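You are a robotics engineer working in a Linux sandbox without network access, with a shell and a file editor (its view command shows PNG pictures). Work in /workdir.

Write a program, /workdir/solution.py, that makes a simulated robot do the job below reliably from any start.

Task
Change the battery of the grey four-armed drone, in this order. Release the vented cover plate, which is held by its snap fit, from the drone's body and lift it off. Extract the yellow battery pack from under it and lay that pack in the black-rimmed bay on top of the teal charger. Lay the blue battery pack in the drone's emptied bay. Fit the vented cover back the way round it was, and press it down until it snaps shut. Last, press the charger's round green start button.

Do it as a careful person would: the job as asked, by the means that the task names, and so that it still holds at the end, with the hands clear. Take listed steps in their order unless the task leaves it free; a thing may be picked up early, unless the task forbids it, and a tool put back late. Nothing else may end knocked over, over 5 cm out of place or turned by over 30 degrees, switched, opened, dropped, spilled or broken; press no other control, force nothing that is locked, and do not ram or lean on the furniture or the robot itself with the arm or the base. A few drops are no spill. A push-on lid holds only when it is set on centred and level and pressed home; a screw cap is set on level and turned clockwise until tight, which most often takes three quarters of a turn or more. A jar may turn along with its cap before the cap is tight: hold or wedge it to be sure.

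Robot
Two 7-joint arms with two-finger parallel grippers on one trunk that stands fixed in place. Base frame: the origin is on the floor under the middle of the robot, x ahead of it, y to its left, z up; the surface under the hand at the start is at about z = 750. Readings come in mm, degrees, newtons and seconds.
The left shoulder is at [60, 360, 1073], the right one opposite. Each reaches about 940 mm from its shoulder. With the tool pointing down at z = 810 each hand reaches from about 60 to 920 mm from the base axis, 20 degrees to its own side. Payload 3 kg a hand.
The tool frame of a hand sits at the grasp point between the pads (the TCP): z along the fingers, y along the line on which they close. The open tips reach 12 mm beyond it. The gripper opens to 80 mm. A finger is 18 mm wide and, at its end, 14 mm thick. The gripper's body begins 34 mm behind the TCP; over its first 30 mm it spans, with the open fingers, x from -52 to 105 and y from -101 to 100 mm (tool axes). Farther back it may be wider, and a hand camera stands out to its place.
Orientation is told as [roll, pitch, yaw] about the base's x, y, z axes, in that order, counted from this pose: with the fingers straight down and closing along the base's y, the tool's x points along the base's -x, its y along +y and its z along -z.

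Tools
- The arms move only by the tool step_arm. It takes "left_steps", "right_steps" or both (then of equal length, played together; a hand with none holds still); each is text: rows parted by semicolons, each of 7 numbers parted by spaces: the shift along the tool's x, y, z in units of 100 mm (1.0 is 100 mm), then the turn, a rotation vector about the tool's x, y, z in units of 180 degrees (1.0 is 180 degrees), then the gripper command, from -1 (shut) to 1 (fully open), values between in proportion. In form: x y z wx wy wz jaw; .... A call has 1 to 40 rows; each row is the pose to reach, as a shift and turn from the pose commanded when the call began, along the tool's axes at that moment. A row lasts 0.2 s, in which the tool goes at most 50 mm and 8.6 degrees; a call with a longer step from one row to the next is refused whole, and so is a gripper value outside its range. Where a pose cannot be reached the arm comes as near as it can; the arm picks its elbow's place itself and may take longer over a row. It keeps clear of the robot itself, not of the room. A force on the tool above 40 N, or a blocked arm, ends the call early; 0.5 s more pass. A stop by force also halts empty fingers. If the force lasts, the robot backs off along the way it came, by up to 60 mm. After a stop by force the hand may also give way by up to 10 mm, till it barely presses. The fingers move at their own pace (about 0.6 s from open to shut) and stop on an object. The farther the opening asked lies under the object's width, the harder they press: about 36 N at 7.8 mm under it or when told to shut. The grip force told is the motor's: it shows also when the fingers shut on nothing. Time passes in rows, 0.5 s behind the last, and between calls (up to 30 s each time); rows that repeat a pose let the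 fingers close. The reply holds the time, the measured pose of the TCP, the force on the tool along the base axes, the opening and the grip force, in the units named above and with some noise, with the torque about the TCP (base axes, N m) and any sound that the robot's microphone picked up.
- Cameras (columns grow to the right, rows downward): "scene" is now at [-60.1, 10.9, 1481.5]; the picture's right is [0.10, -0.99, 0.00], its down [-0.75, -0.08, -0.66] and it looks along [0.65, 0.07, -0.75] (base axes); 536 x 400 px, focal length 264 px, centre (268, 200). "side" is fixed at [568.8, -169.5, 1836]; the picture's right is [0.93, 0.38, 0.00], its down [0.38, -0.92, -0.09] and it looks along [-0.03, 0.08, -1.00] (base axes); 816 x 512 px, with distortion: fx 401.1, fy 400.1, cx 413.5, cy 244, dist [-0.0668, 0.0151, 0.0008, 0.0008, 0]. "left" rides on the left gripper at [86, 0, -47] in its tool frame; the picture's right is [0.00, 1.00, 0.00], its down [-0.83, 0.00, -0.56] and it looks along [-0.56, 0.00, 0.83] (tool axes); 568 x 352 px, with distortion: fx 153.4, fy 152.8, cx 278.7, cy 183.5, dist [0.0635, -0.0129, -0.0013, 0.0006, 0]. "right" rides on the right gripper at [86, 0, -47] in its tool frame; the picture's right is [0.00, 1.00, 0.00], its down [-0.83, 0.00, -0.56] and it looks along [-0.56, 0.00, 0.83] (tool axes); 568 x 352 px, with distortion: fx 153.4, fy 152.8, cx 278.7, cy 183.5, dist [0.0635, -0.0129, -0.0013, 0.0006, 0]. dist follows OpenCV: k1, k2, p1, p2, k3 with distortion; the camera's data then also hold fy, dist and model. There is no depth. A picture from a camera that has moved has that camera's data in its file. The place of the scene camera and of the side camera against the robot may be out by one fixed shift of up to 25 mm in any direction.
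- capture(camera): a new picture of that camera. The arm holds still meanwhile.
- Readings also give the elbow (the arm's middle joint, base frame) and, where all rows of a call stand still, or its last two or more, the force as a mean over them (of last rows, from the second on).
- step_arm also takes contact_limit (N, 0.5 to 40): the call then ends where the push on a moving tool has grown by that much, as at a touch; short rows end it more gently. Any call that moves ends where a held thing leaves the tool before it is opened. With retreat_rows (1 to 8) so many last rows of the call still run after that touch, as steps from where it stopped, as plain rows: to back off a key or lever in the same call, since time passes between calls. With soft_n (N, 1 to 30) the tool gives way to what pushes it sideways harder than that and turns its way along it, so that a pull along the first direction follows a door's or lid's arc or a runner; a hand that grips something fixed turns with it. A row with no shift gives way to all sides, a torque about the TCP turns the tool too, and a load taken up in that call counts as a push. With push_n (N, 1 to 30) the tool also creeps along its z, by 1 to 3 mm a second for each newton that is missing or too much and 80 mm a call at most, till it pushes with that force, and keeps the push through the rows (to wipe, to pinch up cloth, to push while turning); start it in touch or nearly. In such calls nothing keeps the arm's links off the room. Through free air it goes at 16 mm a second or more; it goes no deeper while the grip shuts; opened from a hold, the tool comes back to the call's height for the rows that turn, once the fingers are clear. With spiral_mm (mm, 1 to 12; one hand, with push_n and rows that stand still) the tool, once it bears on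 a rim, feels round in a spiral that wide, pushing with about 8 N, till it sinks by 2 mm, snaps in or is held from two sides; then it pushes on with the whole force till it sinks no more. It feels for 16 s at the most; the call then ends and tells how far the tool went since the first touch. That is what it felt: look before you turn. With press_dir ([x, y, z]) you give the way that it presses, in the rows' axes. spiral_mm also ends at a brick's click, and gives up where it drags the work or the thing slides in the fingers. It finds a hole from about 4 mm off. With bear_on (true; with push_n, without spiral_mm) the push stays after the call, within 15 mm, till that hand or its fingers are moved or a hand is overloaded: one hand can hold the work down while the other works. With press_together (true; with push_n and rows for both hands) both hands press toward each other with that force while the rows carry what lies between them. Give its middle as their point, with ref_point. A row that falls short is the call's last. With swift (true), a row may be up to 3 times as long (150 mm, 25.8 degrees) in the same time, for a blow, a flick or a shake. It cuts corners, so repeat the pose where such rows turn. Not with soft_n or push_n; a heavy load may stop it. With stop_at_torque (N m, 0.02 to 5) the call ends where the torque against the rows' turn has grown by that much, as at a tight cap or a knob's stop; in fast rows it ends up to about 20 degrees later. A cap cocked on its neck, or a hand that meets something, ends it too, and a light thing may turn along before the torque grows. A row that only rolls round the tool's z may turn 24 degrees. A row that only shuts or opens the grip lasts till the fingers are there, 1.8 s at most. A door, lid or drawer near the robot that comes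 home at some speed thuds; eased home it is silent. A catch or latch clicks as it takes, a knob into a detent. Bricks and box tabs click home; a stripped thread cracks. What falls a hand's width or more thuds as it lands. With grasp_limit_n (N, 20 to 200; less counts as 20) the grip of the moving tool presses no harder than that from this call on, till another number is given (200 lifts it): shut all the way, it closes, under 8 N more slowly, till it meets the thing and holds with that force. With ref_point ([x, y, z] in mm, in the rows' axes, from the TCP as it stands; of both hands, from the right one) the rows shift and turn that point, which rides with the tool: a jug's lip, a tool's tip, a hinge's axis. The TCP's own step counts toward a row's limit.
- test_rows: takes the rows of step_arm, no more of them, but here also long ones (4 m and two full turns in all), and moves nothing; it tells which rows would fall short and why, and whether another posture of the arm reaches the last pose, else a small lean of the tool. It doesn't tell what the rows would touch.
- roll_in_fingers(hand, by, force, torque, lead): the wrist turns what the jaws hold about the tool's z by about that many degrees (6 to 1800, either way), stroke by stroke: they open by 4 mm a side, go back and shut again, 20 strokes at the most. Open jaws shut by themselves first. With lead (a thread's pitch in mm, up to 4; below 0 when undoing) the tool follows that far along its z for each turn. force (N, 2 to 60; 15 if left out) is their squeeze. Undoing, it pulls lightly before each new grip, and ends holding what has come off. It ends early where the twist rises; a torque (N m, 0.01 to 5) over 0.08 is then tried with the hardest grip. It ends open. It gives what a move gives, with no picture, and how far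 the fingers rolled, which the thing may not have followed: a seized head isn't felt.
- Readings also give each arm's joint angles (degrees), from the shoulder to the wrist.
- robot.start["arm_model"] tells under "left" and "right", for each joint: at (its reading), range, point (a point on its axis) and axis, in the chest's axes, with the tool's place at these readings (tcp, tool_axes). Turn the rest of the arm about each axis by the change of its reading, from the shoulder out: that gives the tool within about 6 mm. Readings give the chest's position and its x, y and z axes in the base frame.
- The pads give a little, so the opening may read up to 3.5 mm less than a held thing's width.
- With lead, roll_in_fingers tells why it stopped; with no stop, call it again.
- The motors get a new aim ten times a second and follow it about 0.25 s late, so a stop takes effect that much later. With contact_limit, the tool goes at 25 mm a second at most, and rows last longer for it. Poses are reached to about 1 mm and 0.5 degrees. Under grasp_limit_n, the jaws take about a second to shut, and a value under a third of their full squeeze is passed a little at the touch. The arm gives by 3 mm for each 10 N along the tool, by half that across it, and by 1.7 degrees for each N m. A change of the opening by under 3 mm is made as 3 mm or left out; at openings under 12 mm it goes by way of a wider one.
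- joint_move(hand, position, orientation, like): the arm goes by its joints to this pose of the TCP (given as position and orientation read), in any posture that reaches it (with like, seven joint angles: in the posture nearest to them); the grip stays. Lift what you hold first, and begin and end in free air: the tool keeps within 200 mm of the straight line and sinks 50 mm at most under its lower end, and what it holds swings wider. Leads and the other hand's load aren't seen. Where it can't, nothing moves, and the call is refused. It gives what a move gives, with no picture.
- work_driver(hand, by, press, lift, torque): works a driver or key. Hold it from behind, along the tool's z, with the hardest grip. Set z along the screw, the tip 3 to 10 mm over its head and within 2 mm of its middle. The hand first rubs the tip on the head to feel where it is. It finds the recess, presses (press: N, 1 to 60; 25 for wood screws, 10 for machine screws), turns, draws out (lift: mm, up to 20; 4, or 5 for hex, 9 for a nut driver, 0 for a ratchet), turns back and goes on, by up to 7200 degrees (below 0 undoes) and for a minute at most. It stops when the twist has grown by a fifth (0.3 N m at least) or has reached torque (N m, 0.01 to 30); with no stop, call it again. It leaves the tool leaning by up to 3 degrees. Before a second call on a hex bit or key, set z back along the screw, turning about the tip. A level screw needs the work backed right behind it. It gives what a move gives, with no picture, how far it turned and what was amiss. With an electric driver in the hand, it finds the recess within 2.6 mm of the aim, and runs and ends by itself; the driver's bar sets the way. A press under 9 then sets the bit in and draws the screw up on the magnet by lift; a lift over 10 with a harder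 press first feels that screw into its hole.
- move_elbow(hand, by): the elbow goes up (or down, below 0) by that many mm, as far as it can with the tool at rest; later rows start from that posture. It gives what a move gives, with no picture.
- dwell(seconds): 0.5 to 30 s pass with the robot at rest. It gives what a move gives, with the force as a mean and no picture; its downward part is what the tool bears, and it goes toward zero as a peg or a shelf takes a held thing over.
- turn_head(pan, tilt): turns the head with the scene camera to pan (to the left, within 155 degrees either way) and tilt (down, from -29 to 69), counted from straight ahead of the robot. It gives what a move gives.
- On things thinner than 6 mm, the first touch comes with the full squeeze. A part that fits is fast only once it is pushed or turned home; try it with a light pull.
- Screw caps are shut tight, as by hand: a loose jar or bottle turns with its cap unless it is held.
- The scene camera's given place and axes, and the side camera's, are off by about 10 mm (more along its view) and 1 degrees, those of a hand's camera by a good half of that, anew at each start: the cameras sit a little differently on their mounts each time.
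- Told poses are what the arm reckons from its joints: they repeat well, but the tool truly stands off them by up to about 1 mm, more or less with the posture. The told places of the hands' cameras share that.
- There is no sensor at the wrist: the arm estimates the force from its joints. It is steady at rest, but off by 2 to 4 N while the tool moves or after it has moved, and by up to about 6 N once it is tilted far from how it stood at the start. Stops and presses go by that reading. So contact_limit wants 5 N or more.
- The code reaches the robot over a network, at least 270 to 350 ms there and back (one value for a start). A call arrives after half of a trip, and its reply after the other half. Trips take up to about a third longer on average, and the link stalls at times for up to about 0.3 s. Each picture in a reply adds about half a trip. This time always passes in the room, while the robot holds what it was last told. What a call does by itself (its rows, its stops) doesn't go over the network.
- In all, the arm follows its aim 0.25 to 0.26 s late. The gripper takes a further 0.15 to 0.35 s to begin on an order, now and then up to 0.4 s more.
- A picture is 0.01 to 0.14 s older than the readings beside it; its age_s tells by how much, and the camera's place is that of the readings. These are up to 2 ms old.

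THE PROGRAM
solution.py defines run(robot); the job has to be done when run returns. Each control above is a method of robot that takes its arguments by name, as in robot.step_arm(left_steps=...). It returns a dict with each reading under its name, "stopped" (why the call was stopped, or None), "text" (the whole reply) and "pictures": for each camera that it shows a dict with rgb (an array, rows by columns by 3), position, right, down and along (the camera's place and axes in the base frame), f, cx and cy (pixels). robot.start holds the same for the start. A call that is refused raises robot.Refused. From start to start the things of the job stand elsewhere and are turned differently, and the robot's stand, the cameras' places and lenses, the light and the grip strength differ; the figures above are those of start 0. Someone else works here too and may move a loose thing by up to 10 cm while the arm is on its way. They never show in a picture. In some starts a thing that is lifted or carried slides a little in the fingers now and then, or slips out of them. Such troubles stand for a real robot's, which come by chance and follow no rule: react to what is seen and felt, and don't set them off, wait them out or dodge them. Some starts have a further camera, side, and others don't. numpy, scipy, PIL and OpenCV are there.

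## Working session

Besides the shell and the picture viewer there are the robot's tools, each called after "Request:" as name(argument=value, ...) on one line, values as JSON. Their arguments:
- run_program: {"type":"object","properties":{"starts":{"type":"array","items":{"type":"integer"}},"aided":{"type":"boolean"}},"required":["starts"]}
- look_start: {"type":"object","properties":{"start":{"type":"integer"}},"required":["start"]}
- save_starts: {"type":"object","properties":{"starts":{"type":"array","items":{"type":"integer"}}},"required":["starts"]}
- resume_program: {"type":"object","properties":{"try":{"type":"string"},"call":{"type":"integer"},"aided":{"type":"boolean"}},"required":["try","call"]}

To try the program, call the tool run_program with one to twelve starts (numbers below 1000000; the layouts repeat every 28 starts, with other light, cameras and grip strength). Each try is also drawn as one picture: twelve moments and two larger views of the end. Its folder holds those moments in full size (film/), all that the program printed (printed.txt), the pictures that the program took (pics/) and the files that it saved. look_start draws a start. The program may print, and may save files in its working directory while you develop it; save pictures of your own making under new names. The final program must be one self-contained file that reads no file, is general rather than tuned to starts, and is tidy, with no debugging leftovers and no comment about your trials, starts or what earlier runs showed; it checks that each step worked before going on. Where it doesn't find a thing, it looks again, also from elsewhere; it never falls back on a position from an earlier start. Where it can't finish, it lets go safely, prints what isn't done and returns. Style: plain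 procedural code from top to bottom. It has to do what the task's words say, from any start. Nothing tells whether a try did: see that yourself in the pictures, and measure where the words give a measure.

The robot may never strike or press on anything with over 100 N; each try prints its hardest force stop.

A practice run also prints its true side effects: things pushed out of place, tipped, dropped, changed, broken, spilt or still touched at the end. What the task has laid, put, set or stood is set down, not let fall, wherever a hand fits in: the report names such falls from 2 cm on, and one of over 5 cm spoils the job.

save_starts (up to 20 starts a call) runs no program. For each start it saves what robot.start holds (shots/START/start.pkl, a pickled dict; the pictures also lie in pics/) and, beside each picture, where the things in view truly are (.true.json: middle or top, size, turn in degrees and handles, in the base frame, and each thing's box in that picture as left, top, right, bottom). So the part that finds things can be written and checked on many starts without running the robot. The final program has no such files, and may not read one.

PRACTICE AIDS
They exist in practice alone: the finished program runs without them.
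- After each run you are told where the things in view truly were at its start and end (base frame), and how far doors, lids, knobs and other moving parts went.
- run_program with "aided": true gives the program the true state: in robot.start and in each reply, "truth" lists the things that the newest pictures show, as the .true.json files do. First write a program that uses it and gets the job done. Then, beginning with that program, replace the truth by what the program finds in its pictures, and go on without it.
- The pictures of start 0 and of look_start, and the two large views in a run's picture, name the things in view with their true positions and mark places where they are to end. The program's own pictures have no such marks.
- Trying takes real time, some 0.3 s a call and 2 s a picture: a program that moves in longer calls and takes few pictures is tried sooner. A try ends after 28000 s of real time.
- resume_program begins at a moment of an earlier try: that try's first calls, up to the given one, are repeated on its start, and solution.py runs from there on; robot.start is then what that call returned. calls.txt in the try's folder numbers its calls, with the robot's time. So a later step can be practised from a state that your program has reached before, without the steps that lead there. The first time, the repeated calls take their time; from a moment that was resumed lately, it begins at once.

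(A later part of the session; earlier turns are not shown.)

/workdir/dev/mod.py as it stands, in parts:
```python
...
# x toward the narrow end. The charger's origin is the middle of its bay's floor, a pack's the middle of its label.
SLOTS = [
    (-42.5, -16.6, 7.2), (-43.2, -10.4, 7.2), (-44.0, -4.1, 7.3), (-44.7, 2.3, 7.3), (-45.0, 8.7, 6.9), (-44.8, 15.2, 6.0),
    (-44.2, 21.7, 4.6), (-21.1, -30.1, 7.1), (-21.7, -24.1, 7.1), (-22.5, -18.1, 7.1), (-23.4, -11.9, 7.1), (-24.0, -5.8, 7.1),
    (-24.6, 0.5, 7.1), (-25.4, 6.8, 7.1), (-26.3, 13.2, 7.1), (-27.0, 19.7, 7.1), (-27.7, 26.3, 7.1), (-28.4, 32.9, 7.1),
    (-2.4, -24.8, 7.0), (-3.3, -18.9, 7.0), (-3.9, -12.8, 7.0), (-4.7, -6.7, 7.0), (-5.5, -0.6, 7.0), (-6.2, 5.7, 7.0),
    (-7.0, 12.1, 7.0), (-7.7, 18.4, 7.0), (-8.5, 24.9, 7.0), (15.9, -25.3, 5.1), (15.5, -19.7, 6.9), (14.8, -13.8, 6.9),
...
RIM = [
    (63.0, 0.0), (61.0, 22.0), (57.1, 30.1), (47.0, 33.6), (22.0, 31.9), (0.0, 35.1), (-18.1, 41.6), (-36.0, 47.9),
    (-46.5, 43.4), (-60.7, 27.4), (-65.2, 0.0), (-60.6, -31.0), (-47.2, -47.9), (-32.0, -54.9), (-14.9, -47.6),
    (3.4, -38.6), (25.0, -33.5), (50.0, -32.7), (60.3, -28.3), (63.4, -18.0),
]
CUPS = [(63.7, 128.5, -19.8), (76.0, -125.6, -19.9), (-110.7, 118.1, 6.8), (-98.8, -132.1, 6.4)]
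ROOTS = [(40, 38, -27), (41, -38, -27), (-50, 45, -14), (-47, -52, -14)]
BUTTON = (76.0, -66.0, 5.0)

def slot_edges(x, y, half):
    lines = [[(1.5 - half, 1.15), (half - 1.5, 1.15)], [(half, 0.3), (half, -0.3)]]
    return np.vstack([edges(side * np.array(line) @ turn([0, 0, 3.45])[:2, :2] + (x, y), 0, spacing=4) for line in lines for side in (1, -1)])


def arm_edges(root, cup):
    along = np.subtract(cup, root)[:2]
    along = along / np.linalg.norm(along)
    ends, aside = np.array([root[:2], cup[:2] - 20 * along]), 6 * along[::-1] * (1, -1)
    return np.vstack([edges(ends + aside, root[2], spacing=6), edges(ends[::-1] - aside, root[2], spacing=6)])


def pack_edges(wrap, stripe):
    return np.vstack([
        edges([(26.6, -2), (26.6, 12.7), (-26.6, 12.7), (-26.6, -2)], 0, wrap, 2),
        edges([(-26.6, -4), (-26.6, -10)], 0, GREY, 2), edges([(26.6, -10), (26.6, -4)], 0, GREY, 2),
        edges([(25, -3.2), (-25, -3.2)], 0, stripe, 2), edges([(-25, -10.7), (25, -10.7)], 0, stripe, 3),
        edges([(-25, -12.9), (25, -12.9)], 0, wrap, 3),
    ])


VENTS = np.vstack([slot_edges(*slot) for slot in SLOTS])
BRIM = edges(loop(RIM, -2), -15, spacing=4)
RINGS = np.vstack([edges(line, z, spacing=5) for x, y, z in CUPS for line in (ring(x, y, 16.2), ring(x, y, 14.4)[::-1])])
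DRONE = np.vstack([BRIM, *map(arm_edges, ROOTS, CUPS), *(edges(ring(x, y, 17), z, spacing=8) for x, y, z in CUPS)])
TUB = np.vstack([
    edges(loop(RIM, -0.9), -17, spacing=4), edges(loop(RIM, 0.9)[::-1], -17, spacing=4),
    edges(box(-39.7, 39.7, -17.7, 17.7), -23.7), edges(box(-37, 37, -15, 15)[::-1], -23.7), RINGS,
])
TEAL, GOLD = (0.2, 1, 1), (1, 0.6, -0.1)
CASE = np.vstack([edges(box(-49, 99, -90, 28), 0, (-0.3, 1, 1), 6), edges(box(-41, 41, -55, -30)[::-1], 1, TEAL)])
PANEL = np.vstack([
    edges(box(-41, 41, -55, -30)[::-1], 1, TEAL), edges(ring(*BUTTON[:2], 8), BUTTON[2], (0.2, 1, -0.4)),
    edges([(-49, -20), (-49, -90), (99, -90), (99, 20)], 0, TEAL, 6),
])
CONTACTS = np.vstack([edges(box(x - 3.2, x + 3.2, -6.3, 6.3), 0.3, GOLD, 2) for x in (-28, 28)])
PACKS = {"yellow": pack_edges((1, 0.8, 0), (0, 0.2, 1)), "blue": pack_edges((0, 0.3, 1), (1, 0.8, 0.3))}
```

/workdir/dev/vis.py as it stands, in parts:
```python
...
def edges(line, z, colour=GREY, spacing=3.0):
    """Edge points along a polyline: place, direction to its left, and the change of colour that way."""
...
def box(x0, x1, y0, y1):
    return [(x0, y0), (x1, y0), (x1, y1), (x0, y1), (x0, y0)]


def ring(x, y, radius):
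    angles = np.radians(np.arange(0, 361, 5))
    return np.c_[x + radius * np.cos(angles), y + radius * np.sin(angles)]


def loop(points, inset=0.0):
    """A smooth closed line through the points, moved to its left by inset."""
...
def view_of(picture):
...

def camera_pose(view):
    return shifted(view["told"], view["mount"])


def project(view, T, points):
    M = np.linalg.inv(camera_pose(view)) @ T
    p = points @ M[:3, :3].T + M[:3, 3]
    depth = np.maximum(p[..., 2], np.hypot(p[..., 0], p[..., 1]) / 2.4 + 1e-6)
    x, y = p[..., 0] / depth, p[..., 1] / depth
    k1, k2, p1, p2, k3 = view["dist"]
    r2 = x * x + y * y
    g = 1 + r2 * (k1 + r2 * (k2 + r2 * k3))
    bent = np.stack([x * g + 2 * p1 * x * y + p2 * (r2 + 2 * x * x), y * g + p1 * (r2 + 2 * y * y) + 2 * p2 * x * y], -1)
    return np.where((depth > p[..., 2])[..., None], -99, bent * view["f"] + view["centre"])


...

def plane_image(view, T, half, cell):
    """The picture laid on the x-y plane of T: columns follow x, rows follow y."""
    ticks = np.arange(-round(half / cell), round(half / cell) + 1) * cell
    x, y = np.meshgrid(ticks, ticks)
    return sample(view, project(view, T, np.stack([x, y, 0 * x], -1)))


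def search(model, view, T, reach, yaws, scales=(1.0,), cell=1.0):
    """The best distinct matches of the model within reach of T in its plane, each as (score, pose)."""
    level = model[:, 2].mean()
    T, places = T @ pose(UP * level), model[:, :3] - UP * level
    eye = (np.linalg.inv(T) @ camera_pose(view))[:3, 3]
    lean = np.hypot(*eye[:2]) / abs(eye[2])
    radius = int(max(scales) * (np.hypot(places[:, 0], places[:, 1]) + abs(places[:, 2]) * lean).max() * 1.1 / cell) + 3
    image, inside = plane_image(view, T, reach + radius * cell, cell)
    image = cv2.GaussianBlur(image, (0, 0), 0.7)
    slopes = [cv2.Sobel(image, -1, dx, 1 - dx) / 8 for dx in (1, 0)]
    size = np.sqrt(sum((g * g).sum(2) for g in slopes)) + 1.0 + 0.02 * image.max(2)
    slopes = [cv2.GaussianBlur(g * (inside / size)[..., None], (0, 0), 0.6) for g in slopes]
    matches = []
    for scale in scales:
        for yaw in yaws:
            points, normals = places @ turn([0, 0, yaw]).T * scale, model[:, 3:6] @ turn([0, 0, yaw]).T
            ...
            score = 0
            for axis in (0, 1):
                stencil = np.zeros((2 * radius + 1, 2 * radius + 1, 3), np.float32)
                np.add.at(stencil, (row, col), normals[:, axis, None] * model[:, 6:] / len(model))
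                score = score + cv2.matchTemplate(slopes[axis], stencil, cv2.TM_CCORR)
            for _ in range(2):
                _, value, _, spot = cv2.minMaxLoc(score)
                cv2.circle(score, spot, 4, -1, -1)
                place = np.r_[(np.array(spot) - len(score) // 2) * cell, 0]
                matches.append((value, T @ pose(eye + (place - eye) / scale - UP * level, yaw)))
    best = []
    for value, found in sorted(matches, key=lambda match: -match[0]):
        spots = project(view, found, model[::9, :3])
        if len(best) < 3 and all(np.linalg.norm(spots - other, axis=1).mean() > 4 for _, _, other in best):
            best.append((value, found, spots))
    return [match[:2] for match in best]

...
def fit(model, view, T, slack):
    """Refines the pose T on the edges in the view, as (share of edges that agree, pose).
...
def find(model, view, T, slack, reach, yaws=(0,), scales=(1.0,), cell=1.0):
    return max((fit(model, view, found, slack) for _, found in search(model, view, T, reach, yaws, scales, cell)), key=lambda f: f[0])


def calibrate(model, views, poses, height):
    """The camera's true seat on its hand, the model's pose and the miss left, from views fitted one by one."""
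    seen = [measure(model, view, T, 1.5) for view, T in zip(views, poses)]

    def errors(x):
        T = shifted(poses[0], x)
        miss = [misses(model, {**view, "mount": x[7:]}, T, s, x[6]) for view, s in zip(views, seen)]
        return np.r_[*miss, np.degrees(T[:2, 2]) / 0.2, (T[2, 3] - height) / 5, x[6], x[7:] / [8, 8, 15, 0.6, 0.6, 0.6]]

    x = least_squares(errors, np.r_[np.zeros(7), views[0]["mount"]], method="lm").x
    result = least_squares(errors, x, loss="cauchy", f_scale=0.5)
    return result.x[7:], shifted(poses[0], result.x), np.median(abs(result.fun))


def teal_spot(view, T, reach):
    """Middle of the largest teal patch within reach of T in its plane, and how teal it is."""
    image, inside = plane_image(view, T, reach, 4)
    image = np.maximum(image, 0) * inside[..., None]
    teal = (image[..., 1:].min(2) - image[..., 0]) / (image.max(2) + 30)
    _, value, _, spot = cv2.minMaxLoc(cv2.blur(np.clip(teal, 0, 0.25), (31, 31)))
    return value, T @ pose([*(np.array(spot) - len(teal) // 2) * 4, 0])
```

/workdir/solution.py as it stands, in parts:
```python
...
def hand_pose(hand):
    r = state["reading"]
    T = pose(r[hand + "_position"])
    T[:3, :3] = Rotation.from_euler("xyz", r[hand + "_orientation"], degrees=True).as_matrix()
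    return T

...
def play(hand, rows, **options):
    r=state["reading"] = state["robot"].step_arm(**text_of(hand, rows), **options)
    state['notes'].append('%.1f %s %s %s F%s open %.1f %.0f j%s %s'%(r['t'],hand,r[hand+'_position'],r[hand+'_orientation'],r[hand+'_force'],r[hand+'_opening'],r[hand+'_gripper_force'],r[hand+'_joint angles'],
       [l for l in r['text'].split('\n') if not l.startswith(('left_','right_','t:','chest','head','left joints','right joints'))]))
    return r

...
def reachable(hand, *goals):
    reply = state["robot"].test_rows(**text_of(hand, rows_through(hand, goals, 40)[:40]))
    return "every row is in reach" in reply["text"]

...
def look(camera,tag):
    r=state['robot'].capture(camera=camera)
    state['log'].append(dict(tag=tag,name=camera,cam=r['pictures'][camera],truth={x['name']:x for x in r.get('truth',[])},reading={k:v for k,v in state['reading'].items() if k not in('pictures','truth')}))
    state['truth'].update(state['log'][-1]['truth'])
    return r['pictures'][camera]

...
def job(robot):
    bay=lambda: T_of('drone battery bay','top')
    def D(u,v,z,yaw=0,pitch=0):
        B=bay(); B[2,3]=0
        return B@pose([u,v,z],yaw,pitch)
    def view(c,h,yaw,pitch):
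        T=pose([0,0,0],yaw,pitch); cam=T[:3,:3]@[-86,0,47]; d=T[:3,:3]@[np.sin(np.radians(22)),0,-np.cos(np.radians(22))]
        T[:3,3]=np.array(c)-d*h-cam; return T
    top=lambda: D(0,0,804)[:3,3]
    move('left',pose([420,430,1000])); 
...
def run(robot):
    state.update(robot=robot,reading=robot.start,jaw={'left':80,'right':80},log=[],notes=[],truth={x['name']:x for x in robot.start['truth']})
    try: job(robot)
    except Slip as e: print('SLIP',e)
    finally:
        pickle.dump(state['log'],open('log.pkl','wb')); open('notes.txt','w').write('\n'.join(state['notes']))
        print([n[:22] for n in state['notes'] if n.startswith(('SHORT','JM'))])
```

View /workdir/v/a.png

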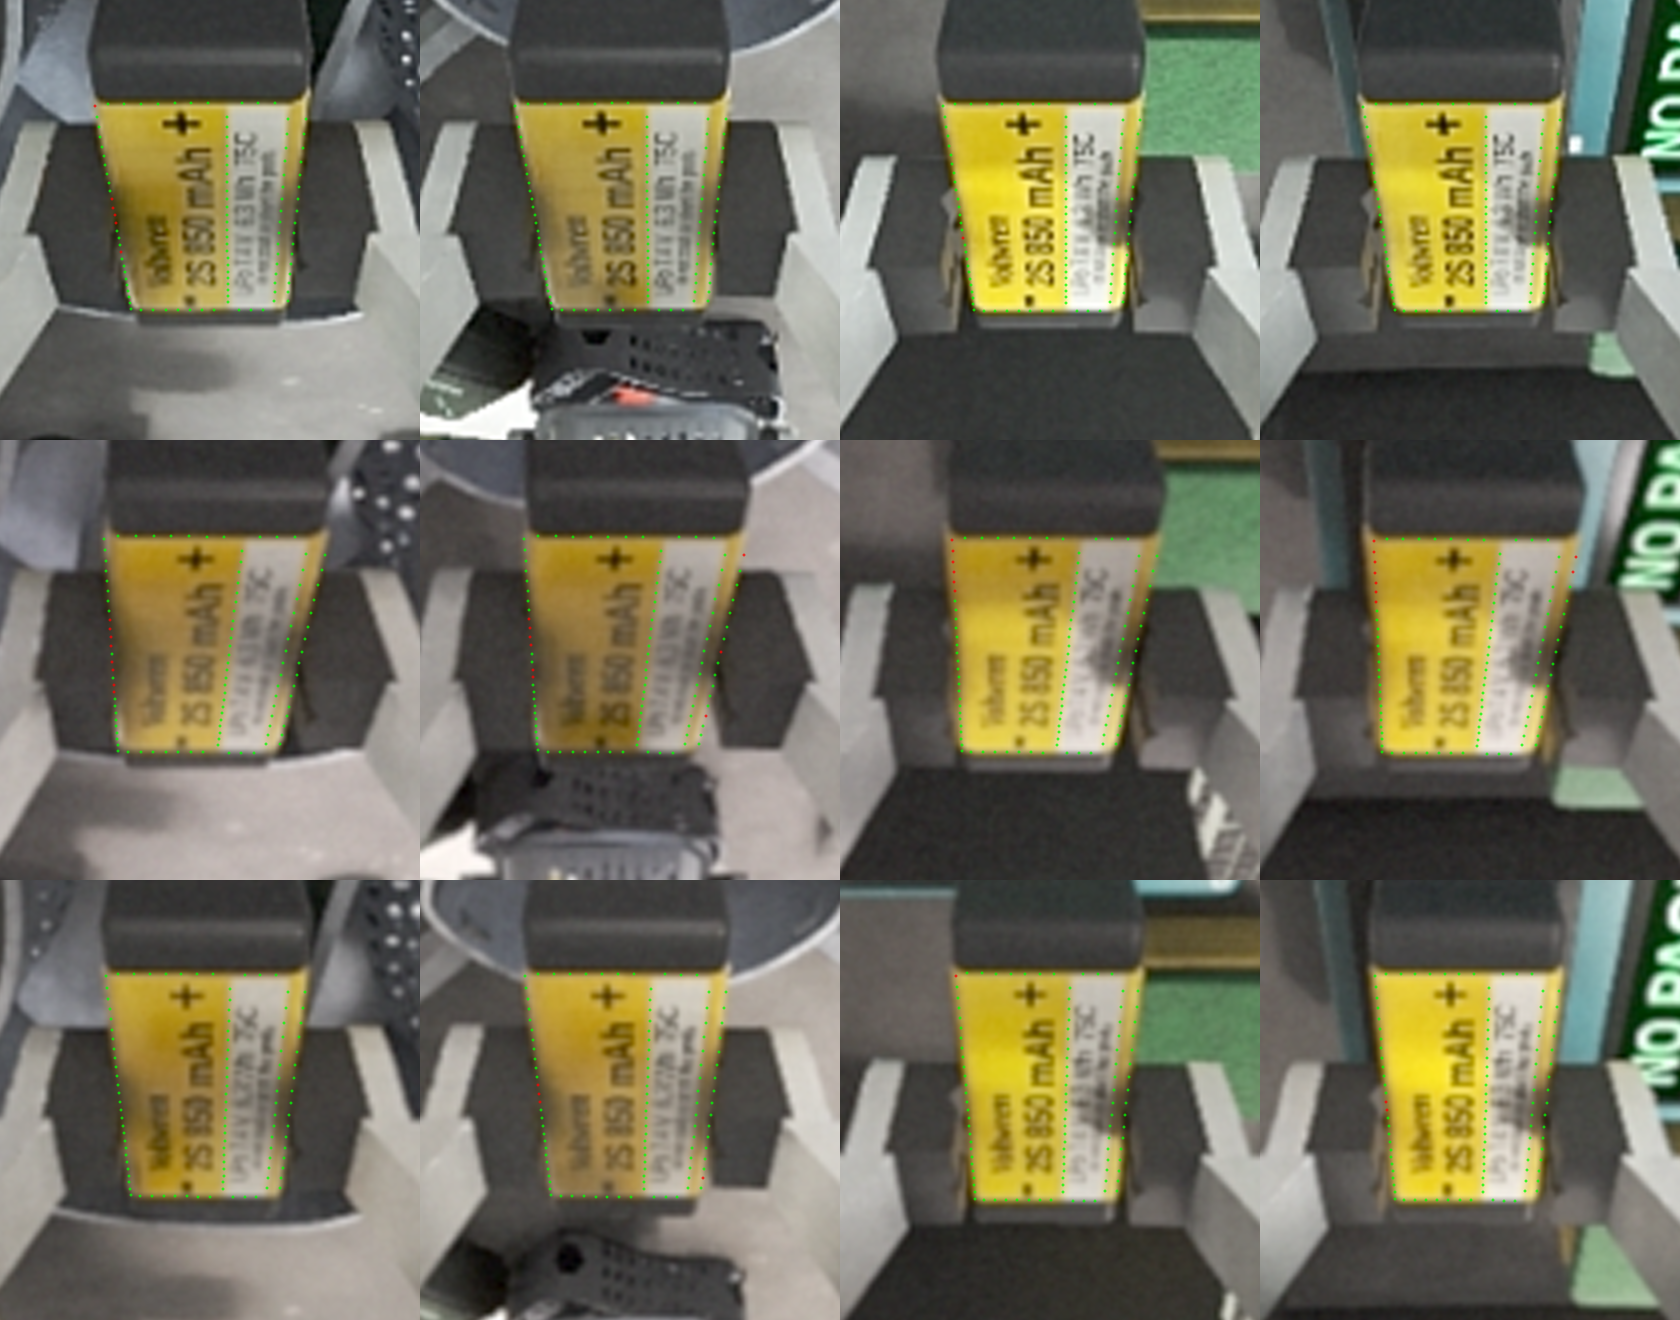

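```bash
cd /workdir/dev; cat > p0.py <<'E'
"""Changes the drone's battery: cover off, yellow pack into the charger, blue pack in, cover on, start button.

Poses are 4 x 4 matrices in mm. A hand's pose is the identity with its fingers straight down; its camera then
sits on its -x side. Things are found by matching the edges of their shapes in the pictures.
"""
import cv2
import numpy as np
from scipy.interpolate import CubicSpline
from scipy.optimize import least_squares
from scipy.spatial.transform import Rotation

TABLE = 750.0
CLEAR = TABLE + 82
UP = np.array([0.0, 0.0, 1.0])
DOWN = np.diag([-1.0, 1.0, -1.0])
SHOULDER = {"left": np.array([60.0, 360.0]), "right": np.array([60.0, -360.0])}
state = {}


class Setback(Exception):
    """Something didn't work out; the step may be tried again."""


# ---------------------------------------------------------------- geometry

def turn(degrees):
    return Rotation.from_rotvec(degrees, degrees=True).as_matrix()


def pose(position, yaw=0.0, pitch=0.0):
    T = np.eye(4)
    T[:3, :3] = turn([0, 0, yaw]) @ turn([0, pitch, 0])
    T[:3, 3] = position
    return T


def shifted(T, x):
    """T after a shift x[:3] and a turn x[3:6] (degrees) in its own axes."""
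    step = np.eye(4)
    step[:3, :3], step[:3, 3] = turn(x[3:6]), x[:3]
    return T @ step


def raised(T, mm):
    return pose(UP * mm) @ T


def at_height(T, z):
    return raised(T, z - T[2, 3])


def seen_from(A, B):
    return np.linalg.inv(A) @ B


def yaw_of(T):
    return np.degrees(np.arctan2(T[1, 0] - T[0, 1], T[0, 0] + T[1, 1]))


def tilt_of(T):
    return np.degrees(np.arccos(min(T[2, 2], 1.0)))


def levelled(T):
    return pose(T[:3, 3], yaw_of(T))


def near(A, B, mm, degrees):
    change = seen_from(A, B)
    return np.linalg.norm(change[:3, 3]) < mm and np.degrees(Rotation.from_matrix(change[:3, :3]).magnitude()) < degrees


# ---------------------------------------------------------------- shapes
# The drone and its cover share a frame: the origin on the cover's top over the middle of the bay, x toward the
# narrow end. The charger's origin is the middle of its bay's floor, a pack's the middle of its label; x points to +.

GREY, TEAL, GOLD, GREEN = (1, 1, 1), (0.2, 1, 1), (1, 0.6, -0.1), (0.2, 1, -0.4)
E
python3 - <<'E'
v=open('vis.py').read(); m=open('mod.py').read()
def fn(s,name):
    a=s.index('def '+name+'('); b=s.find('\n\n\n',a); return s[a:b if b>0 else None].rstrip()+'\n\n\n'
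out=m[m.index('SLOTS = ['):m.index('def slot_edges')]
out+=''.join(fn(v,n) for n in ('edges','box','ring','loop'))+''.join(fn(m,n) for n in ('slot_edges','arm_edges','pack_edges'))
out+='''VENTS = np.vstack([slot_edges(*slot) for slot in SLOTS])
BRIM = edges(loop(RIM, -2), -15, spacing=4)
RINGS = np.vstack([edges(line, z, spacing=5) for x, y, z in CUPS for line in (ring(x, y, 16.2), ring(x, y, 14.4)[::-1])])
CLOSED = np.vstack([VENTS, RINGS])
DRONE = np.vstack([BRIM, *map(arm_edges, ROOTS, CUPS), *(edges(ring(x, y, 17), z, spacing=8) for x, y, z in CUPS)])
TUB = np.vstack([
    edges(loop(RIM, -0.9), -17, spacing=4), edges(loop(RIM, 0.9)[::-1], -17, spacing=4),
    edges(box(-39.7, 39.7, -17.7, 17.7), -23.7), edges(box(-37, 37, -15, 15)[::-1], -23.7), RINGS,
])
DISPLAY = edges(box(-41, 41, -55, -30)[::-1], 1, TEAL)
CASE = np.vstack([DISPLAY, edges(box(-49, 99, -90, 28), 0, (-0.3, 1, 1), 6)])
PANEL = np.vstack([
    DISPLAY, edges(ring(*BUTTON[:2], 8), BUTTON[2], GREEN), edges([(-49, -20), (-49, -90), (99, -90), (99, 20)], 0, TEAL, 6),
    *(edges(box(x - 3.2, x + 3.2, -6.3, 6.3), 0.3, GOLD, 2) for x in (-28, 28)),
])
LABELS = {"yellow pack": pack_edges((1, 0.8, 0), (0, 0.2, 1)), "blue pack": pack_edges((0, 0.3, 1), (1, 0.8, 0.3))}


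# ---------------------------------------------------------------- pictures

'''
out+=''.join(fn(v,n) for n in ('view_of','camera_pose','project','sample','plane_image','search','measure','misses','fit','find','calibrate','teal_spot'))
out=out.replace('''    ticks = np.arange(-round(half / cell), round(half / cell) + 1) * cell
    x, y = np.meshgrid(ticks, ticks)
''','''    x, y = np.meshgrid(*(np.arange(-n, n + 1) * cell for n in np.round(np.ones(2) * half / cell)))
''').replace('reach + radius * cell','np.add(reach, radius * cell)').replace('len(score) // 2','np.array(score.shape[::-1]) // 2').replace('len(teal) // 2','np.array(teal.shape[::-1]) // 2').replace('(np.linalg.inv(T) @ camera_pose(view))','seen_from(T, camera_pose(view))').replace('np.linalg.inv(camera_pose(view)) @ T','seen_from(camera_pose(view), T)')
open('p1.py','w').write(out)
E
cat > p2.py <<'E'
def look(camera):
    view = view_of(state["robot"].capture(camera=camera)["pictures"][camera])
    return {**view, "mount": state["mount"][camera]}


# ---------------------------------------------------------------- arms

def hand_pose(hand):
    T = pose(state["reading"][hand + "_position"])
    T[:3, :3] = Rotation.from_euler("xyz", state["reading"][hand + "_orientation"], degrees=True).as_matrix()
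    return T


def holding(hand):
    return state["jaw"][hand] == 0 and state["reading"][hand + "_opening"] > 12


def bearing_of(hand, T):
    dx, dy = T[:2, 3] - SHOULDER[hand]
    return np.degrees(np.arctan2(dy, dx))


def wrist_twist(hand, T):
    """How far the wrist is turned from the middle of its range at this pose."""
    return (yaw_of(T) - bearing_of(hand, T) - (55 if hand == "right" else -55) + 180) % 360 - 180


def wrist_yaw(hand, T):
    return wrist_twist(hand, T) + bearing_of(hand, T) + (55 if hand == "right" else -55)


def rows_through(hand, goals, step):
    here = last = hand_pose(hand)
    to_tool = DOWN @ here[:3, :3].T
    rows = []
    for goal in goals:
        ends = []
        for T in (last, goal):
            yaw = wrist_yaw(hand, T)
            ends.append(np.r_[T[:3, 3], yaw, Rotation.from_matrix(turn([0, 0, -yaw]) @ T[:3, :3]).as_rotvec(degrees=True)])
        change = ends[1] - ends[0]
        count = int(max(np.linalg.norm(change[:3]) / step, np.linalg.norm(change[3:]) / 7.5)) + 1
        for x in np.linspace(ends[0], ends[1], count + 1)[1:]:
            spin = Rotation.from_matrix(to_tool @ turn([0, 0, x[3]]) @ turn(x[4:]) @ DOWN).as_rotvec()
            rows.append([*to_tool @ (x[:3] - here[:3, 3]) / 100, *spin / np.pi])
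        last = goal
    return rows


def steps_of(hand, rows):
    jaw = state["jaw"][hand] / 40 - 1
    return {hand + "_steps": "; ".join(" ".join("%.5f" % value for value in [*row, jaw]) for row in rows[:40])}


def take_reply(hand, reply):
    """Keeps the readings and the sounds, and notices a load that has left this hand."""
    held = holding(hand) and hand in state["load"]
    state["reading"] = reply
    state["sounds"] += str(reply.get("heard") or "")
    if held and not holding(hand):
        name, _ = state["load"].pop(hand)
        state["known"][name] = at_height(levelled(hand_pose(hand)), TABLE + 20)
        raise Setback(f"the {name} slipped out of the fingers")


def play(hand, rows, **options):
    take_reply(hand, state["robot"].step_arm(**steps_of(hand, rows), **options))
    return state["reading"]["stopped"]


def jaws(hand, opening):
    if opening > 0:
        state["load"].pop(hand, None)
    state["jaw"][hand] = opening
    play(hand, [[0] * 6] * 4)
    return state["reading"][hand + "_opening"]


def move(hand, *goals, step=40, **options):
    """Moves through the goals. With a contact_limit it tells whether a touch ended the move."""
    for goal in goals:
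        for _ in range(4):
            rows = rows_through(hand, [goal], step)
            stopped = play(hand, rows, **options)
            if stopped and "left the tool" in stopped:
                play(hand, [[0] * 6] * 4)
            elif stopped and "contact_limit" in options:
                return True
            elif stopped:
                raise Setback(f"the {hand} arm was stopped: {stopped}")
            elif len(rows) <= 40:
                break
        if not near(hand_pose(hand), goal, 8, 4):
            raise Setback(f"the {hand} arm can't reach that far")
    return False


def settle(hand, goal):
    """Moves to the goal and takes up what is left of the way."""
    move(hand, goal, step=20)
    if not near(hand_pose(hand), goal, 0.5, 0.3):
        move(hand, goal)


def rise(hand, z=CLEAR):
    if hand_pose(hand)[2, 3] < z - 3:
        move(hand, at_height(hand_pose(hand), z), step=15)


def in_reach(hand, goal):
    return "every row is in reach" in state["robot"].test_rows(**steps_of(hand, rows_through(hand, [goal], 45)))["text"]


def swing(hand, goal):
    """Goes by the joints, in the usual posture if that can be had."""
    bearing = bearing_of(hand, goal)
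    roll = (bearing - wrist_yaw(hand, goal)) * (1 if hand == "right" else -1)
    usual = [float(angle) for angle in (bearing, 10, 0, 150, 0, 25, np.clip(roll, -200, 110))]
    angles = Rotation.from_matrix(goal[:3, :3]).as_euler("xyz", degrees=True)
    for options in ({"like": usual}, {}):
        try:
            reply = state["robot"].joint_move(hand=hand, position=goal[:3, 3].tolist(), orientation=angles.tolist(), **options)
        except state["robot"].Refused:
            continue
        take_reply(hand, reply)
        if near(hand_pose(hand), goal, 8, 4):
            return
    raise Setback(f"the {hand} arm finds no way there")


def travel(hand, goal):
    """Goes to the goal over the top of the things on the table."""
    rise(hand)
    over = at_height(goal, max(goal[2, 3], CLEAR))
    twisted = abs(state["reading"][hand + "_joint angles"][4]) > 110
    if (not twisted or near(hand_pose(hand), over, 80, 30)) and in_reach(hand, over):
        move(hand, over, step=30 if hand in state["load"] else 45)
    else:
        swing(hand, over)
    if goal[2, 3] < CLEAR - 1:
        move(hand, goal, step=15)


E
cat > p3.py <<'E'
# ---------------------------------------------------------------- finding things

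FLAT = [5, 5, 1, 0.2, 0.2, 3]
FREE = [8, 8, 8, 12, 12, 8]
ANY_YAW = range(0, 360, 6)
REST = {"left": pose([420, 430, TABLE + 250]), "right": pose([440, -260, TABLE + 190], 0, 18)}
LOOKOUTS = {
    "left": [pose([430, y, TABLE + 190], -40, 18) for y in (380, 150)],
    "right": [pose([x, y, TABLE + 190], yaw, 18) for x, y, yaw in ((440, -260, 0), (440, 20, 40), (500, -400, 0))],
}


def spot(name, view):
    """A rough pose of the thing from a picture of the whole table, or None."""
    if name == "charger":
        score, T = teal_spot(view, pose([650, -100, TABLE + 30]), (350, 550))
        return T @ pose([0, 0, 0], -90) @ pose([-25, 31, 0]) if score > 0.1 else None
    if name in LABELS:
        score, T = search(LABELS[name], view, pose([400, -150, TABLE + 20]), (230, 380), range(0, 360, 10), cell=2)[0]
        return T if score > 0.6 else None
    shape, z = (BRIM, TABLE + 25) if name == "cover" else (DRONE, TABLE + 54)
    score, T = search(shape, view, pose([420, 100, z]), (200, 380), range(0, 360, 5), cell=3 if name == "cover" else 4)[0]
    return T if score > 0.4 else None


def guesses(name, hand):
    """Where to look for a thing: where it was last seen, then wherever the head or the hand sights it."""
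    if name in state["known"]:
        yield state["known"][name]
    T = spot(name, look("scene"))
    if T is not None:
        yield T
    for lookout in LOOKOUTS[hand]:
        travel(hand, lookout)
        for camera in (hand, "scene"):
            T = spot(name, look(camera))
            if T is not None:
                yield T


def recognise_flat(fine, coarse, least, view, guess):
    agree, T = find(fine, view, guess, FLAT, 12, (-3, 0, 3))
    if agree < least:
        rough = search(coarse, view, guess, 130, ANY_YAW, cell=2)[0][1]
        agree, T = find(fine, view, rough, FLAT, 10, (-4, -2, 0, 2, 4))
    return agree / least, T


def recognise_pack(label, view, guess):
    agree, T = find(label, view, guess, FREE, 10, (-6, 0, 6))
    for scales in ([1.0], np.geomspace(0.7, 1.5, 8)):
        if agree < 0.75:
            agree, T = max((agree, T), find(label, view, levelled(guess), FREE, 120, range(0, 360, 8), scales), key=lambda f: f[0])
    for z in state["table"] + np.array([20, 50]):
        if abs(T[2, 3] - z) < 6 and tilt_of(T) < 6:
            eye = camera_pose(view)[:3, 3]
            place = eye + (T[:3, 3] - eye) * (z - eye[2]) / (T[2, 3] - eye[2])
            T = fit(label, view, pose(place, yaw_of(T)), [5, 5, 0.05, 0.05, 0.05, 3])[1]
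    return agree / 0.7, T


def recognise_cover(view, guess):
    agree, T = find(VENTS, view, guess, FREE, 12, (-3, 0, 3), np.geomspace(0.88, 1.06, 7))
    for roll, pitch in ((0, 0), (0, -18), (0, 18), (-18, 0), (18, 0)):
        if agree < 0.75:
            leaning = shifted(levelled(guess), [0, 0, 0, roll, pitch, 0])
            for _, rough in search(np.vstack([BRIM, VENTS[::4]]), view, leaning, 110, range(0, 360, 8), np.geomspace(0.7, 1.3, 6), 2)[:1]:
                found = find(VENTS, view, rough, FREE, 14, (-6, -3, 0, 3, 6), np.geomspace(0.9, 1.1, 7))
                agree, T = max((agree, T), found, key=lambda f: f[0])
    return agree / 0.6, T


def recognise(name, view, guess):
    """The thing's pose in a close view, and how sure that is: from 1 on it can be trusted."""
    if name in LABELS:
        return recognise_pack(LABELS[name], view, guess)
    if name == "cover":
        return recognise_cover(view, guess)
    if name == "charger":
        return recognise_flat(PANEL, CASE, 0.45, view, guess)
    return recognise_flat(TUB, DRONE, 0.5, view, guess)


def locate(name, hand, vantage):
    """Looks at a thing from vantage(its pose) till it is seen well from there; returns its pose and that view."""
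    for guess in guesses(name, hand):
        doubts = 0
        for _ in range(6):
            aside = pose([(0, 0, 0), (25, 0, 10), (-20, 25, 0)][doubts])
            travel(hand, vantage(guess) @ aside)
            view = look(hand)
            sure, T = recognise(name, view, guess)
            if sure >= 1 and near(T, guess, 25, 12):
                state["known"][name] = T
                return T, view
            doubts += int(sure < 1)
            if sure < 0.5 or doubts > 2:
                break
            guess = T if sure > 0.75 else guess
    raise Setback(f"the {name} is nowhere to be seen")


# ---------------------------------------------------------------- the drone and its cover

BRIM_GRIP = pose([28, -2, -6.5], 1.5)
CUP_GRIP = pose([63, 128, -28], 245, -14)
PARKED = pose([-225, -30, 34])
STUDIES = {
    "right": [(0, 0, 160), (0, 30, 130), (85, 0, 95), (170, 0, 95)],
    "left": [(0, 0, 160), (0, 30, 130), (-175, 0, 95), (-100, 0, 90)],
}


def aimed_at(T, yaw, pitch, distance):
    """The hand's pose whose camera looks at T's origin from that distance."""
    hand = pose([0, 0, 0], yaw, pitch)
    sight = np.array([-86, 0, 47]) + distance * np.array([np.sin(np.radians(22)), 0, -np.cos(np.radians(22))])
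    return pose(T[:3, 3] - hand[:3, :3] @ sight, yaw, pitch)


def study_drone(hand, guess):
    """Looks at the closed drone from several sides, which also tells how the camera sits on the hand."""
    views, poses, mount, T = [], [], np.zeros(6), guess
    for angles in STUDIES[hand]:
        travel(hand, aimed_at(T, *angles))
        view = {**look(hand), "mount": mount}
        if not views:
            T = search(DRONE, view, T, 130, range(0, 360, 4), (0.9, 1, 1.1), 3)[0][1]
        agree, seen = find(VENTS, view, T, [5, 5, 5, 2, 2, 3], 14, (-4, -2, 0, 2, 4), np.geomspace(0.88, 1.12, 9))
        if agree < 0.7:
            return None
        views.append(view)
        poses.append(fit(CLOSED, view, seen, [1] * 6)[1])
        mount, T, miss = calibrate(CLOSED, views, poses, TABLE + 54)
        if miss > 0.4:
            return None
    state["mount"][hand] = mount
    return levelled(T)


def beside(drone):
    """Where the right hand waits while the left one works over the drone."""
    return pose(drone[:3, 3] + [70, -320, 70], 100)


def find_drone():
    travel("left", REST["left"])
    for guess in guesses("drone", "right"):
        drone = study_drone("right", guess)
        if drone is not None:
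            break
    else:
        raise Setback("the drone is nowhere to be seen")
    state["known"]["drone"], state["table"] = drone, drone[2, 3] - 54
    travel("right", beside(drone))
    cover = study_drone("left", drone)
    if cover is None or not near(cover, drone, 4, 2):
        raise Setback("the two hands don't see the drone in the same place")
    state["known"]["cover"], state["link"] = cover, seen_from(drone, cover)


def over_cover(cover):
    return at_height(levelled(cover @ BRIM_GRIP), max(cover[2, 3] + 32, CLEAR))


def grip_cover(cover):
    grip = cover @ BRIM_GRIP
    settle("left", grip @ pose([0, 0, 18]))
    move("left", grip, step=4, contact_limit=7)
    if not 55 < jaws("left", 0) < 75:
        raise Setback("the fingers missed the cover")
    state["load"]["left"] = ("cover", seen_from(hand_pose("left"), cover))


def take_cover_off():
    jaws("left", 80)
    cover, _ = locate("cover", "left", over_cover)
    cover = levelled(cover)
    drone = state["known"]["drone"] = cover @ np.linalg.inv(state["link"])
    cup = drone @ CUP_GRIP
    jaws("right", 56)
    travel("right", cup @ pose([0, 0, 60]))
    state["sounds"] = ""
    try:
        grip_cover(cover)
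        grip = hand_pose("left")
        move("right", cup, step=10, contact_limit=7)
        if not 25 < jaws("right", 0) < 40:
            raise Setback("the fingers missed the drone's arm")
        move("left", raised(grip, 16), step=1.5, contact_limit=25)
        if "pop" not in state["sounds"]:
            move("left", grip, step=3, contact_limit=25)
            raise Setback("the cover didn't come loose")
    except Setback:
        if "pop" not in state["sounds"]:
            jaws("left", 80)
            raise
    finally:
        jaws("right", 56)
        move("right", hand_pose("right") @ pose([0, 0, 70]), beside(drone))


def hold_cover_aside():
    if "left" not in state["load"]:
        jaws("left", 80)
        grip_cover(locate("cover", "left", over_cover)[0])
    parked = state["known"]["drone"] @ PARKED @ BRIM_GRIP
    rise("left", parked[2, 3])
    move("left", parked, step=25)


def cover_in_hand():
    hand = hand_pose("left")
    sure, cover = recognise_cover(look("left"), hand @ state["load"]["left"][1])
    if sure < 1:
        raise Setback("the cover can't be made out in the hand")
    state["load"]["left"] = ("cover", seen_from(hand, cover))
    return state["load"]["left"][1]


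def set_cover_on(seat):
    rise("left")
    move("left", raised(seat @ BRIM_GRIP, 34), step=25)
    for _ in range(3):
        grip = seat @ np.linalg.inv(cover_in_hand())
        if near(hand_pose("left"), raised(grip, 12), 1.5, 1):
            break
        settle("left", raised(grip, 12))
    move("left", raised(grip, -2), step=2, contact_limit=6)
    jaws("left", 80)
    state["known"]["cover"] = seat


def fit_cover():
    if not holding("left"):
        state["load"].pop("left", None)
        hold_cover_aside()
    drone, _ = locate("drone", "right", lambda T: T @ pose([-25, 0, 41], 180))
    travel("right", beside(drone))
    seat = drone @ state["link"]
    state["sounds"] = ""
    set_cover_on(seat)
    cover, _ = locate("cover", "left", over_cover)
    if not near(cover, seat, 4, 4):
        raise Setback("the cover doesn't lie square on the drone")
    jaws("left", 0)
    settle("left", levelled(cover) @ pose([0, 0, 20]))
    for force in (12, 22):
        move("left", levelled(cover) @ pose([0, 0, 2]), step=2, contact_limit=force)
        move("left", levelled(cover) @ pose([0, 0, 20]), step=10)
        if "snap" in state["sounds"]:
            return travel("left", REST["left"])
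    raise Setback("the cover didn't snap shut")


# ---------------------------------------------------------------- the packs and the button

def pack_grip(pack):
    """With the camera over the pack's + end, unless the wrist can't turn that far."""
    grip = levelled(pack) @ pose([0, 0, 1.2], 180)
    return grip if abs(wrist_twist("right", grip)) < 135 else grip @ pose([0, 0, 0], 180)


def over_pack(pack):
    return at_height(pack_grip(pack), max(pack[2, 3] + 40, CLEAR))


def pick_pack(name):
    jaws("right", 46)
    pack, _ = locate(name, "right", over_pack)
    grip = pack_grip(pack)
    if near(pack, state["known"]["drone"] @ pose([0, 0, -25]), 18, 360):
        jaws("right", 34)
    move("right", raised(grip, 28), step=15)
    sure, seen = recognise(name, look("right"), pack)
    if sure < 1 or not near(seen, pack, 5, 5):
        raise Setback(f"the {name} isn't where it was a moment ago")
    grip = seen_from(levelled(pack), grip)
    settle("right", raised(levelled(seen) @ grip, 22))
    move("right", levelled(seen) @ grip, step=6, contact_limit=7)
    if not 22 < jaws("right", 0) < 29:
        jaws("right", 40)
        raise Setback(f"the fingers missed the {name}")
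    state["load"]["right"] = (name, seen_from(hand_pose("right"), seen))
    rise("right")


def pack_in_hand(view):
    """The pack's pose in the hand. Its distance from the camera is too unsure to tell a small lengthwise slide."""
    name, grasped = state["load"]["right"]
    hand = hand_pose("right")
    agree, pack = find(LABELS[name], view, hand @ grasped, [5, 1, 5, 1, 10, 1], 14, (0,), np.geomspace(0.72, 1.08, 9))
    if agree < 0.5:
        return grasped
    held = seen_from(hand, pack)
    ray = held[:3, 3] - seen_from(hand, camera_pose(view))[:3, 3]
    if abs(grasped[0, 3] - held[0, 3]) < 4.5:
        held[:3, 3] += ray * (grasped[0, 3] - held[0, 3]) / ray[0]
    return held


def gate():
    """The free lane in front of the charger."""
    return at_height(state["known"]["charger"] @ pose([-40, -400, 0], 180), CLEAR)


def over_bay(place, T, reversed_pack):
    if place == "charger":
        return T @ (pose([10, -30, 75]) if reversed_pack else pose([-40, -30, 75], 180))
    return T @ (pose([25, 0, 41]) if reversed_pack else pose([-25, 0, 41], 180))


def lay_pack(name, place, seat, rim, opening):
    """Lays the held pack into the bay, + to +. seat and rim are the heights of the seated label and of the bay's rim."""
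    reversed_pack = state["load"]["right"][1][0, 0] > 0
    bay, view = locate(place, "right", lambda T: over_bay(place, T, reversed_pack))
    entry = bay @ pose([0, 0, rim + 20])
    move("right", raised(entry @ np.linalg.inv(pack_in_hand(view)), 22), step=15)
    view = look("right")
    sure, seen = recognise(place, view, bay)
    if sure >= 1 and not near(seen, bay, 4, 2):
        raise Setback(f"the {place} isn't where it was a moment ago")
    held = pack_in_hand(view)
    for x, y in ((0, 0), (2.5, 0), (-2.5, 0), (0, 2), (0, -2), (5, 0), (-5, 0)):
        grip = entry @ pose([x, y, 0]) @ np.linalg.inv(held)
        settle("right", raised(grip, 7))
        move("right", raised(grip, seat - rim - 24), step=3, contact_limit=6)
        if hand_pose("right")[2, 3] < grip[2, 3] - 4.5:
            break
        move("right", raised(hand_pose("right"), 7), step=10)
    else:
        raise Setback(f"the {name} doesn't go into the bay")
    jaws("right", opening)
    state["known"][name] = bay @ pose([0, 0, seat])
    rise("right")
    bay, view = locate(place, "right", lambda T: over_bay(place, T, reversed_pack))
    sure, pack = recognise(name, view, bay @ pose([0, 0, seat]))
    if sure < 0.7 or not near(pack, bay @ pose([0, 0, seat]), 7, 7):
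        raise Setback(f"the {name} doesn't lie in the bay")


def find_charger():
    state["known"]["charger"] = next(guesses("charger", "right"), None)
    if state["known"]["charger"] is None:
        del state["known"]["charger"]
        raise Setback("the charger is nowhere to be seen")


def yellow_to_charger():
    if "right" not in state["load"]:
        if "yellow pack" not in state["known"]:
            state["known"]["yellow pack"] = state["known"]["drone"] @ pose([0, 0, -4])
        pick_pack("yellow pack")
    if hand_pose("right")[0, 3] < gate()[0, 3] + 100:
        travel("right", gate())
    lay_pack("yellow pack", "charger", 20, 8, 44)
    travel("right", raised(gate(), 20))


def blue_to_drone():
    if "right" not in state["load"]:
        pick_pack("blue pack")
    drone = state["known"]["drone"]
    if not near(hand_pose("right"), drone, 130, 360):
        travel("right", at_height(pose(drone[:3, 3] + [0, -170, 0], 120), CLEAR))
    lay_pack("blue pack", "drone", -31, -24, 33)


def press_start():
    jaws("right", 0)
    lane = state["known"]["charger"] @ pose([-20, -340, 120], 2)
    if hand_pose("right")[0, 3] < lane[0, 3] + 100:
        travel("right", lane)
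    charger, _ = locate("charger", "right", lambda T: T @ pose([16, -66, 80], 2))
    button = charger @ pose(BUTTON, 2)
    settle("right", raised(button, 26))
    state["sounds"] = ""
    for force in (7, 12):
        move("right", raised(button, 5), step=2, contact_limit=force)
        move("right", raised(button, 26), step=10)
        if "click" in state["sounds"]:
            move("right", charger @ pose([16, -66, 80], 2), lane)
            return
    raise Setback("the button didn't click")


def let_go():
    """Sets down whatever the hands hold and draws them back."""
    for hand in ("right", "left"):
        try:
            if holding(hand):
                state["load"].pop(hand, None)
                move(hand, at_height(hand_pose(hand), TABLE + 10), step=5, contact_limit=6)
            jaws(hand, min(80, state["reading"][hand + "_opening"] + 12))
            rise(hand, CLEAR + 30)
        except (Setback, state["robot"].Refused) as why:
            print(f"The {hand} hand stays where it is: {why}.")


STEPS = [
    ("find the charger", find_charger),
    ("find the drone", find_drone),
    ("release the cover", take_cover_off),
    ("lift the cover off", hold_cover_aside),
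    ("lay the yellow pack in the charger", yellow_to_charger),
    ("lay the blue pack in the drone", blue_to_drone),
    ("snap the cover back on", fit_cover),
    ("press the start button", press_start),
]


def run(robot):
    state.update(robot=robot, reading=robot.start, jaw={"left": 80, "right": 80}, load={}, known={}, sounds="", table=TABLE,
                 mount={camera: np.zeros(6) for camera in ("left", "right", "scene")})
    for number, (words, step) in enumerate(STEPS):
        for _ in range(5):
            try:
                step()
                break
            except (Setback, robot.Refused) as why:
                print(f"Trying to {words}: {why}.")
        else:
            let_go()
            print("Not done: " + "; ".join(words for words, _ in STEPS[number:]) + ".")
            return
    print("The battery is changed and the charger started.")
E
cat > dbg.py <<'E'


# ==== DEBUG
import pickle, time
np.set_printoptions(precision=1, suppress=True, linewidth=220)
NOTES=[]; LOG=[]; TRUTH={}; SNAP={}; COUNT=[0]
def _six(T): return np.r_[T[:3,3],Rotation.from_matrix(T[:3,:3]).as_euler('xyz',degrees=True)]
def _fmt(x):
    if isinstance(x,np.ndarray) and x.shape==(4,4): return str(_six(x))
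    if isinstance(x,tuple): return ' '.join(_fmt(y) for y in x)
    if isinstance(x,float): return '%.2f'%x
    if isinstance(x,dict) or callable(x) or (isinstance(x,np.ndarray) and x.ndim>1): return ''
    return str(x)
def _wrap(name):
    f=globals()[name]
    def g(*a,**k):
        t=time.time(); r=f(*a,**k); NOTES.append('    %s(%s) -> %s  %.1fs'%(name,_fmt(tuple(x for x in a if isinstance(x,str))),_fmt(r),time.time()-t)); return r
    globals()[name]=g
for _n in ('spot','recognise','study_drone','cover_in_hand','pack_in_hand'): _wrap(_n)
class _Robot:
    def __init__(s,r): s.r=r; s.Refused=r.Refused; s.start=r.start
    def __getattr__(s,n):
        f=getattr(s.r,n)
        def g(**k):
            COUNT[0]+=1
            try: r=f(**k)
            except s.r.Refused as e: NOTES.append('%d REFUSED %s %s'%(COUNT[0],n,str(e)[:200])); raise
            TRUTH.update({x['name']:x for x in r.get('truth',[])})
            if n=='capture':
                c=k['camera']; LOG.append(dict(tag=str(COUNT[0]),name=c,cam=r['pictures'][c],truth=dict(TRUTH),mount=state['mount'][c],reading={a:b for a,b in state['reading'].items() if a not in('pictures','truth')}))
                NOTES.append('%d capture %s #%d '%(COUNT[0],c,len(LOG)-1)+' '.join('%s%s %s t%s'%(x['name'][:7],x.get('centre',x.get('top')),x.get('yaw'),x.get('tilt')) for x in r.get('truth',[]) if 'pack' in x['name'] or 'cover' in x['name'] or 'drone battery' in x['name']).replace('.0',''))
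            elif n=='test_rows':
                if 'every row' not in r['text']: NOTES.append('%d test %s'%(COUNT[0],r['text'][:160]))
            else:
                h=k.get('hand') or ('left' if 'left_steps' in k else 'right')
                NOTES.append('%d %.0fs %s %s %s %s F%s o%.1f j%s %s %s'%(COUNT[0],r['t'],n[:5],h,r[h+'_position'],r[h+'_orientation'],r[h+'_force'],r[h+'_opening'],[int(j) for j in r[h+'_joint angles']],r.get('heard') or '',(r['stopped'] or '')[:70]+(' SHORT' if 'out of reach' in r['text'] else '')))
            return r
        return g
def _step(words,f):
    def g():
        SNAP[COUNT[0]]=pickle.dumps({k:v for k,v in state.items() if k not in('robot','reading')}); NOTES.append('== %s @%d'%(words,COUNT[0]))
        try: f()
        except Setback as e: NOTES.append('!! %s'%e); raise
    return words,g
STEPS=[_step(*s) for s in STEPS]
_run=run
def run(robot):
    try: _run(_Robot(robot))
    finally:
        open('notes.txt','w').write('\n'.join(NOTES)); pickle.dump(LOG,open('log.pkl','wb')); pickle.dump(SNAP,open('snap.pkl','wb'))
E
cat > build.sh <<'E'
#!/bin/sh
cd /workdir/dev; cat p0.py p1.py p2.py p3.py > sol.py; cat sol.py $@ > ../solution.py; python3 -c "import sol" && wc -l sol.py
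E
chmod +x build.sh; ./build.sh dbg.py
```

```text
886 sol.py
```

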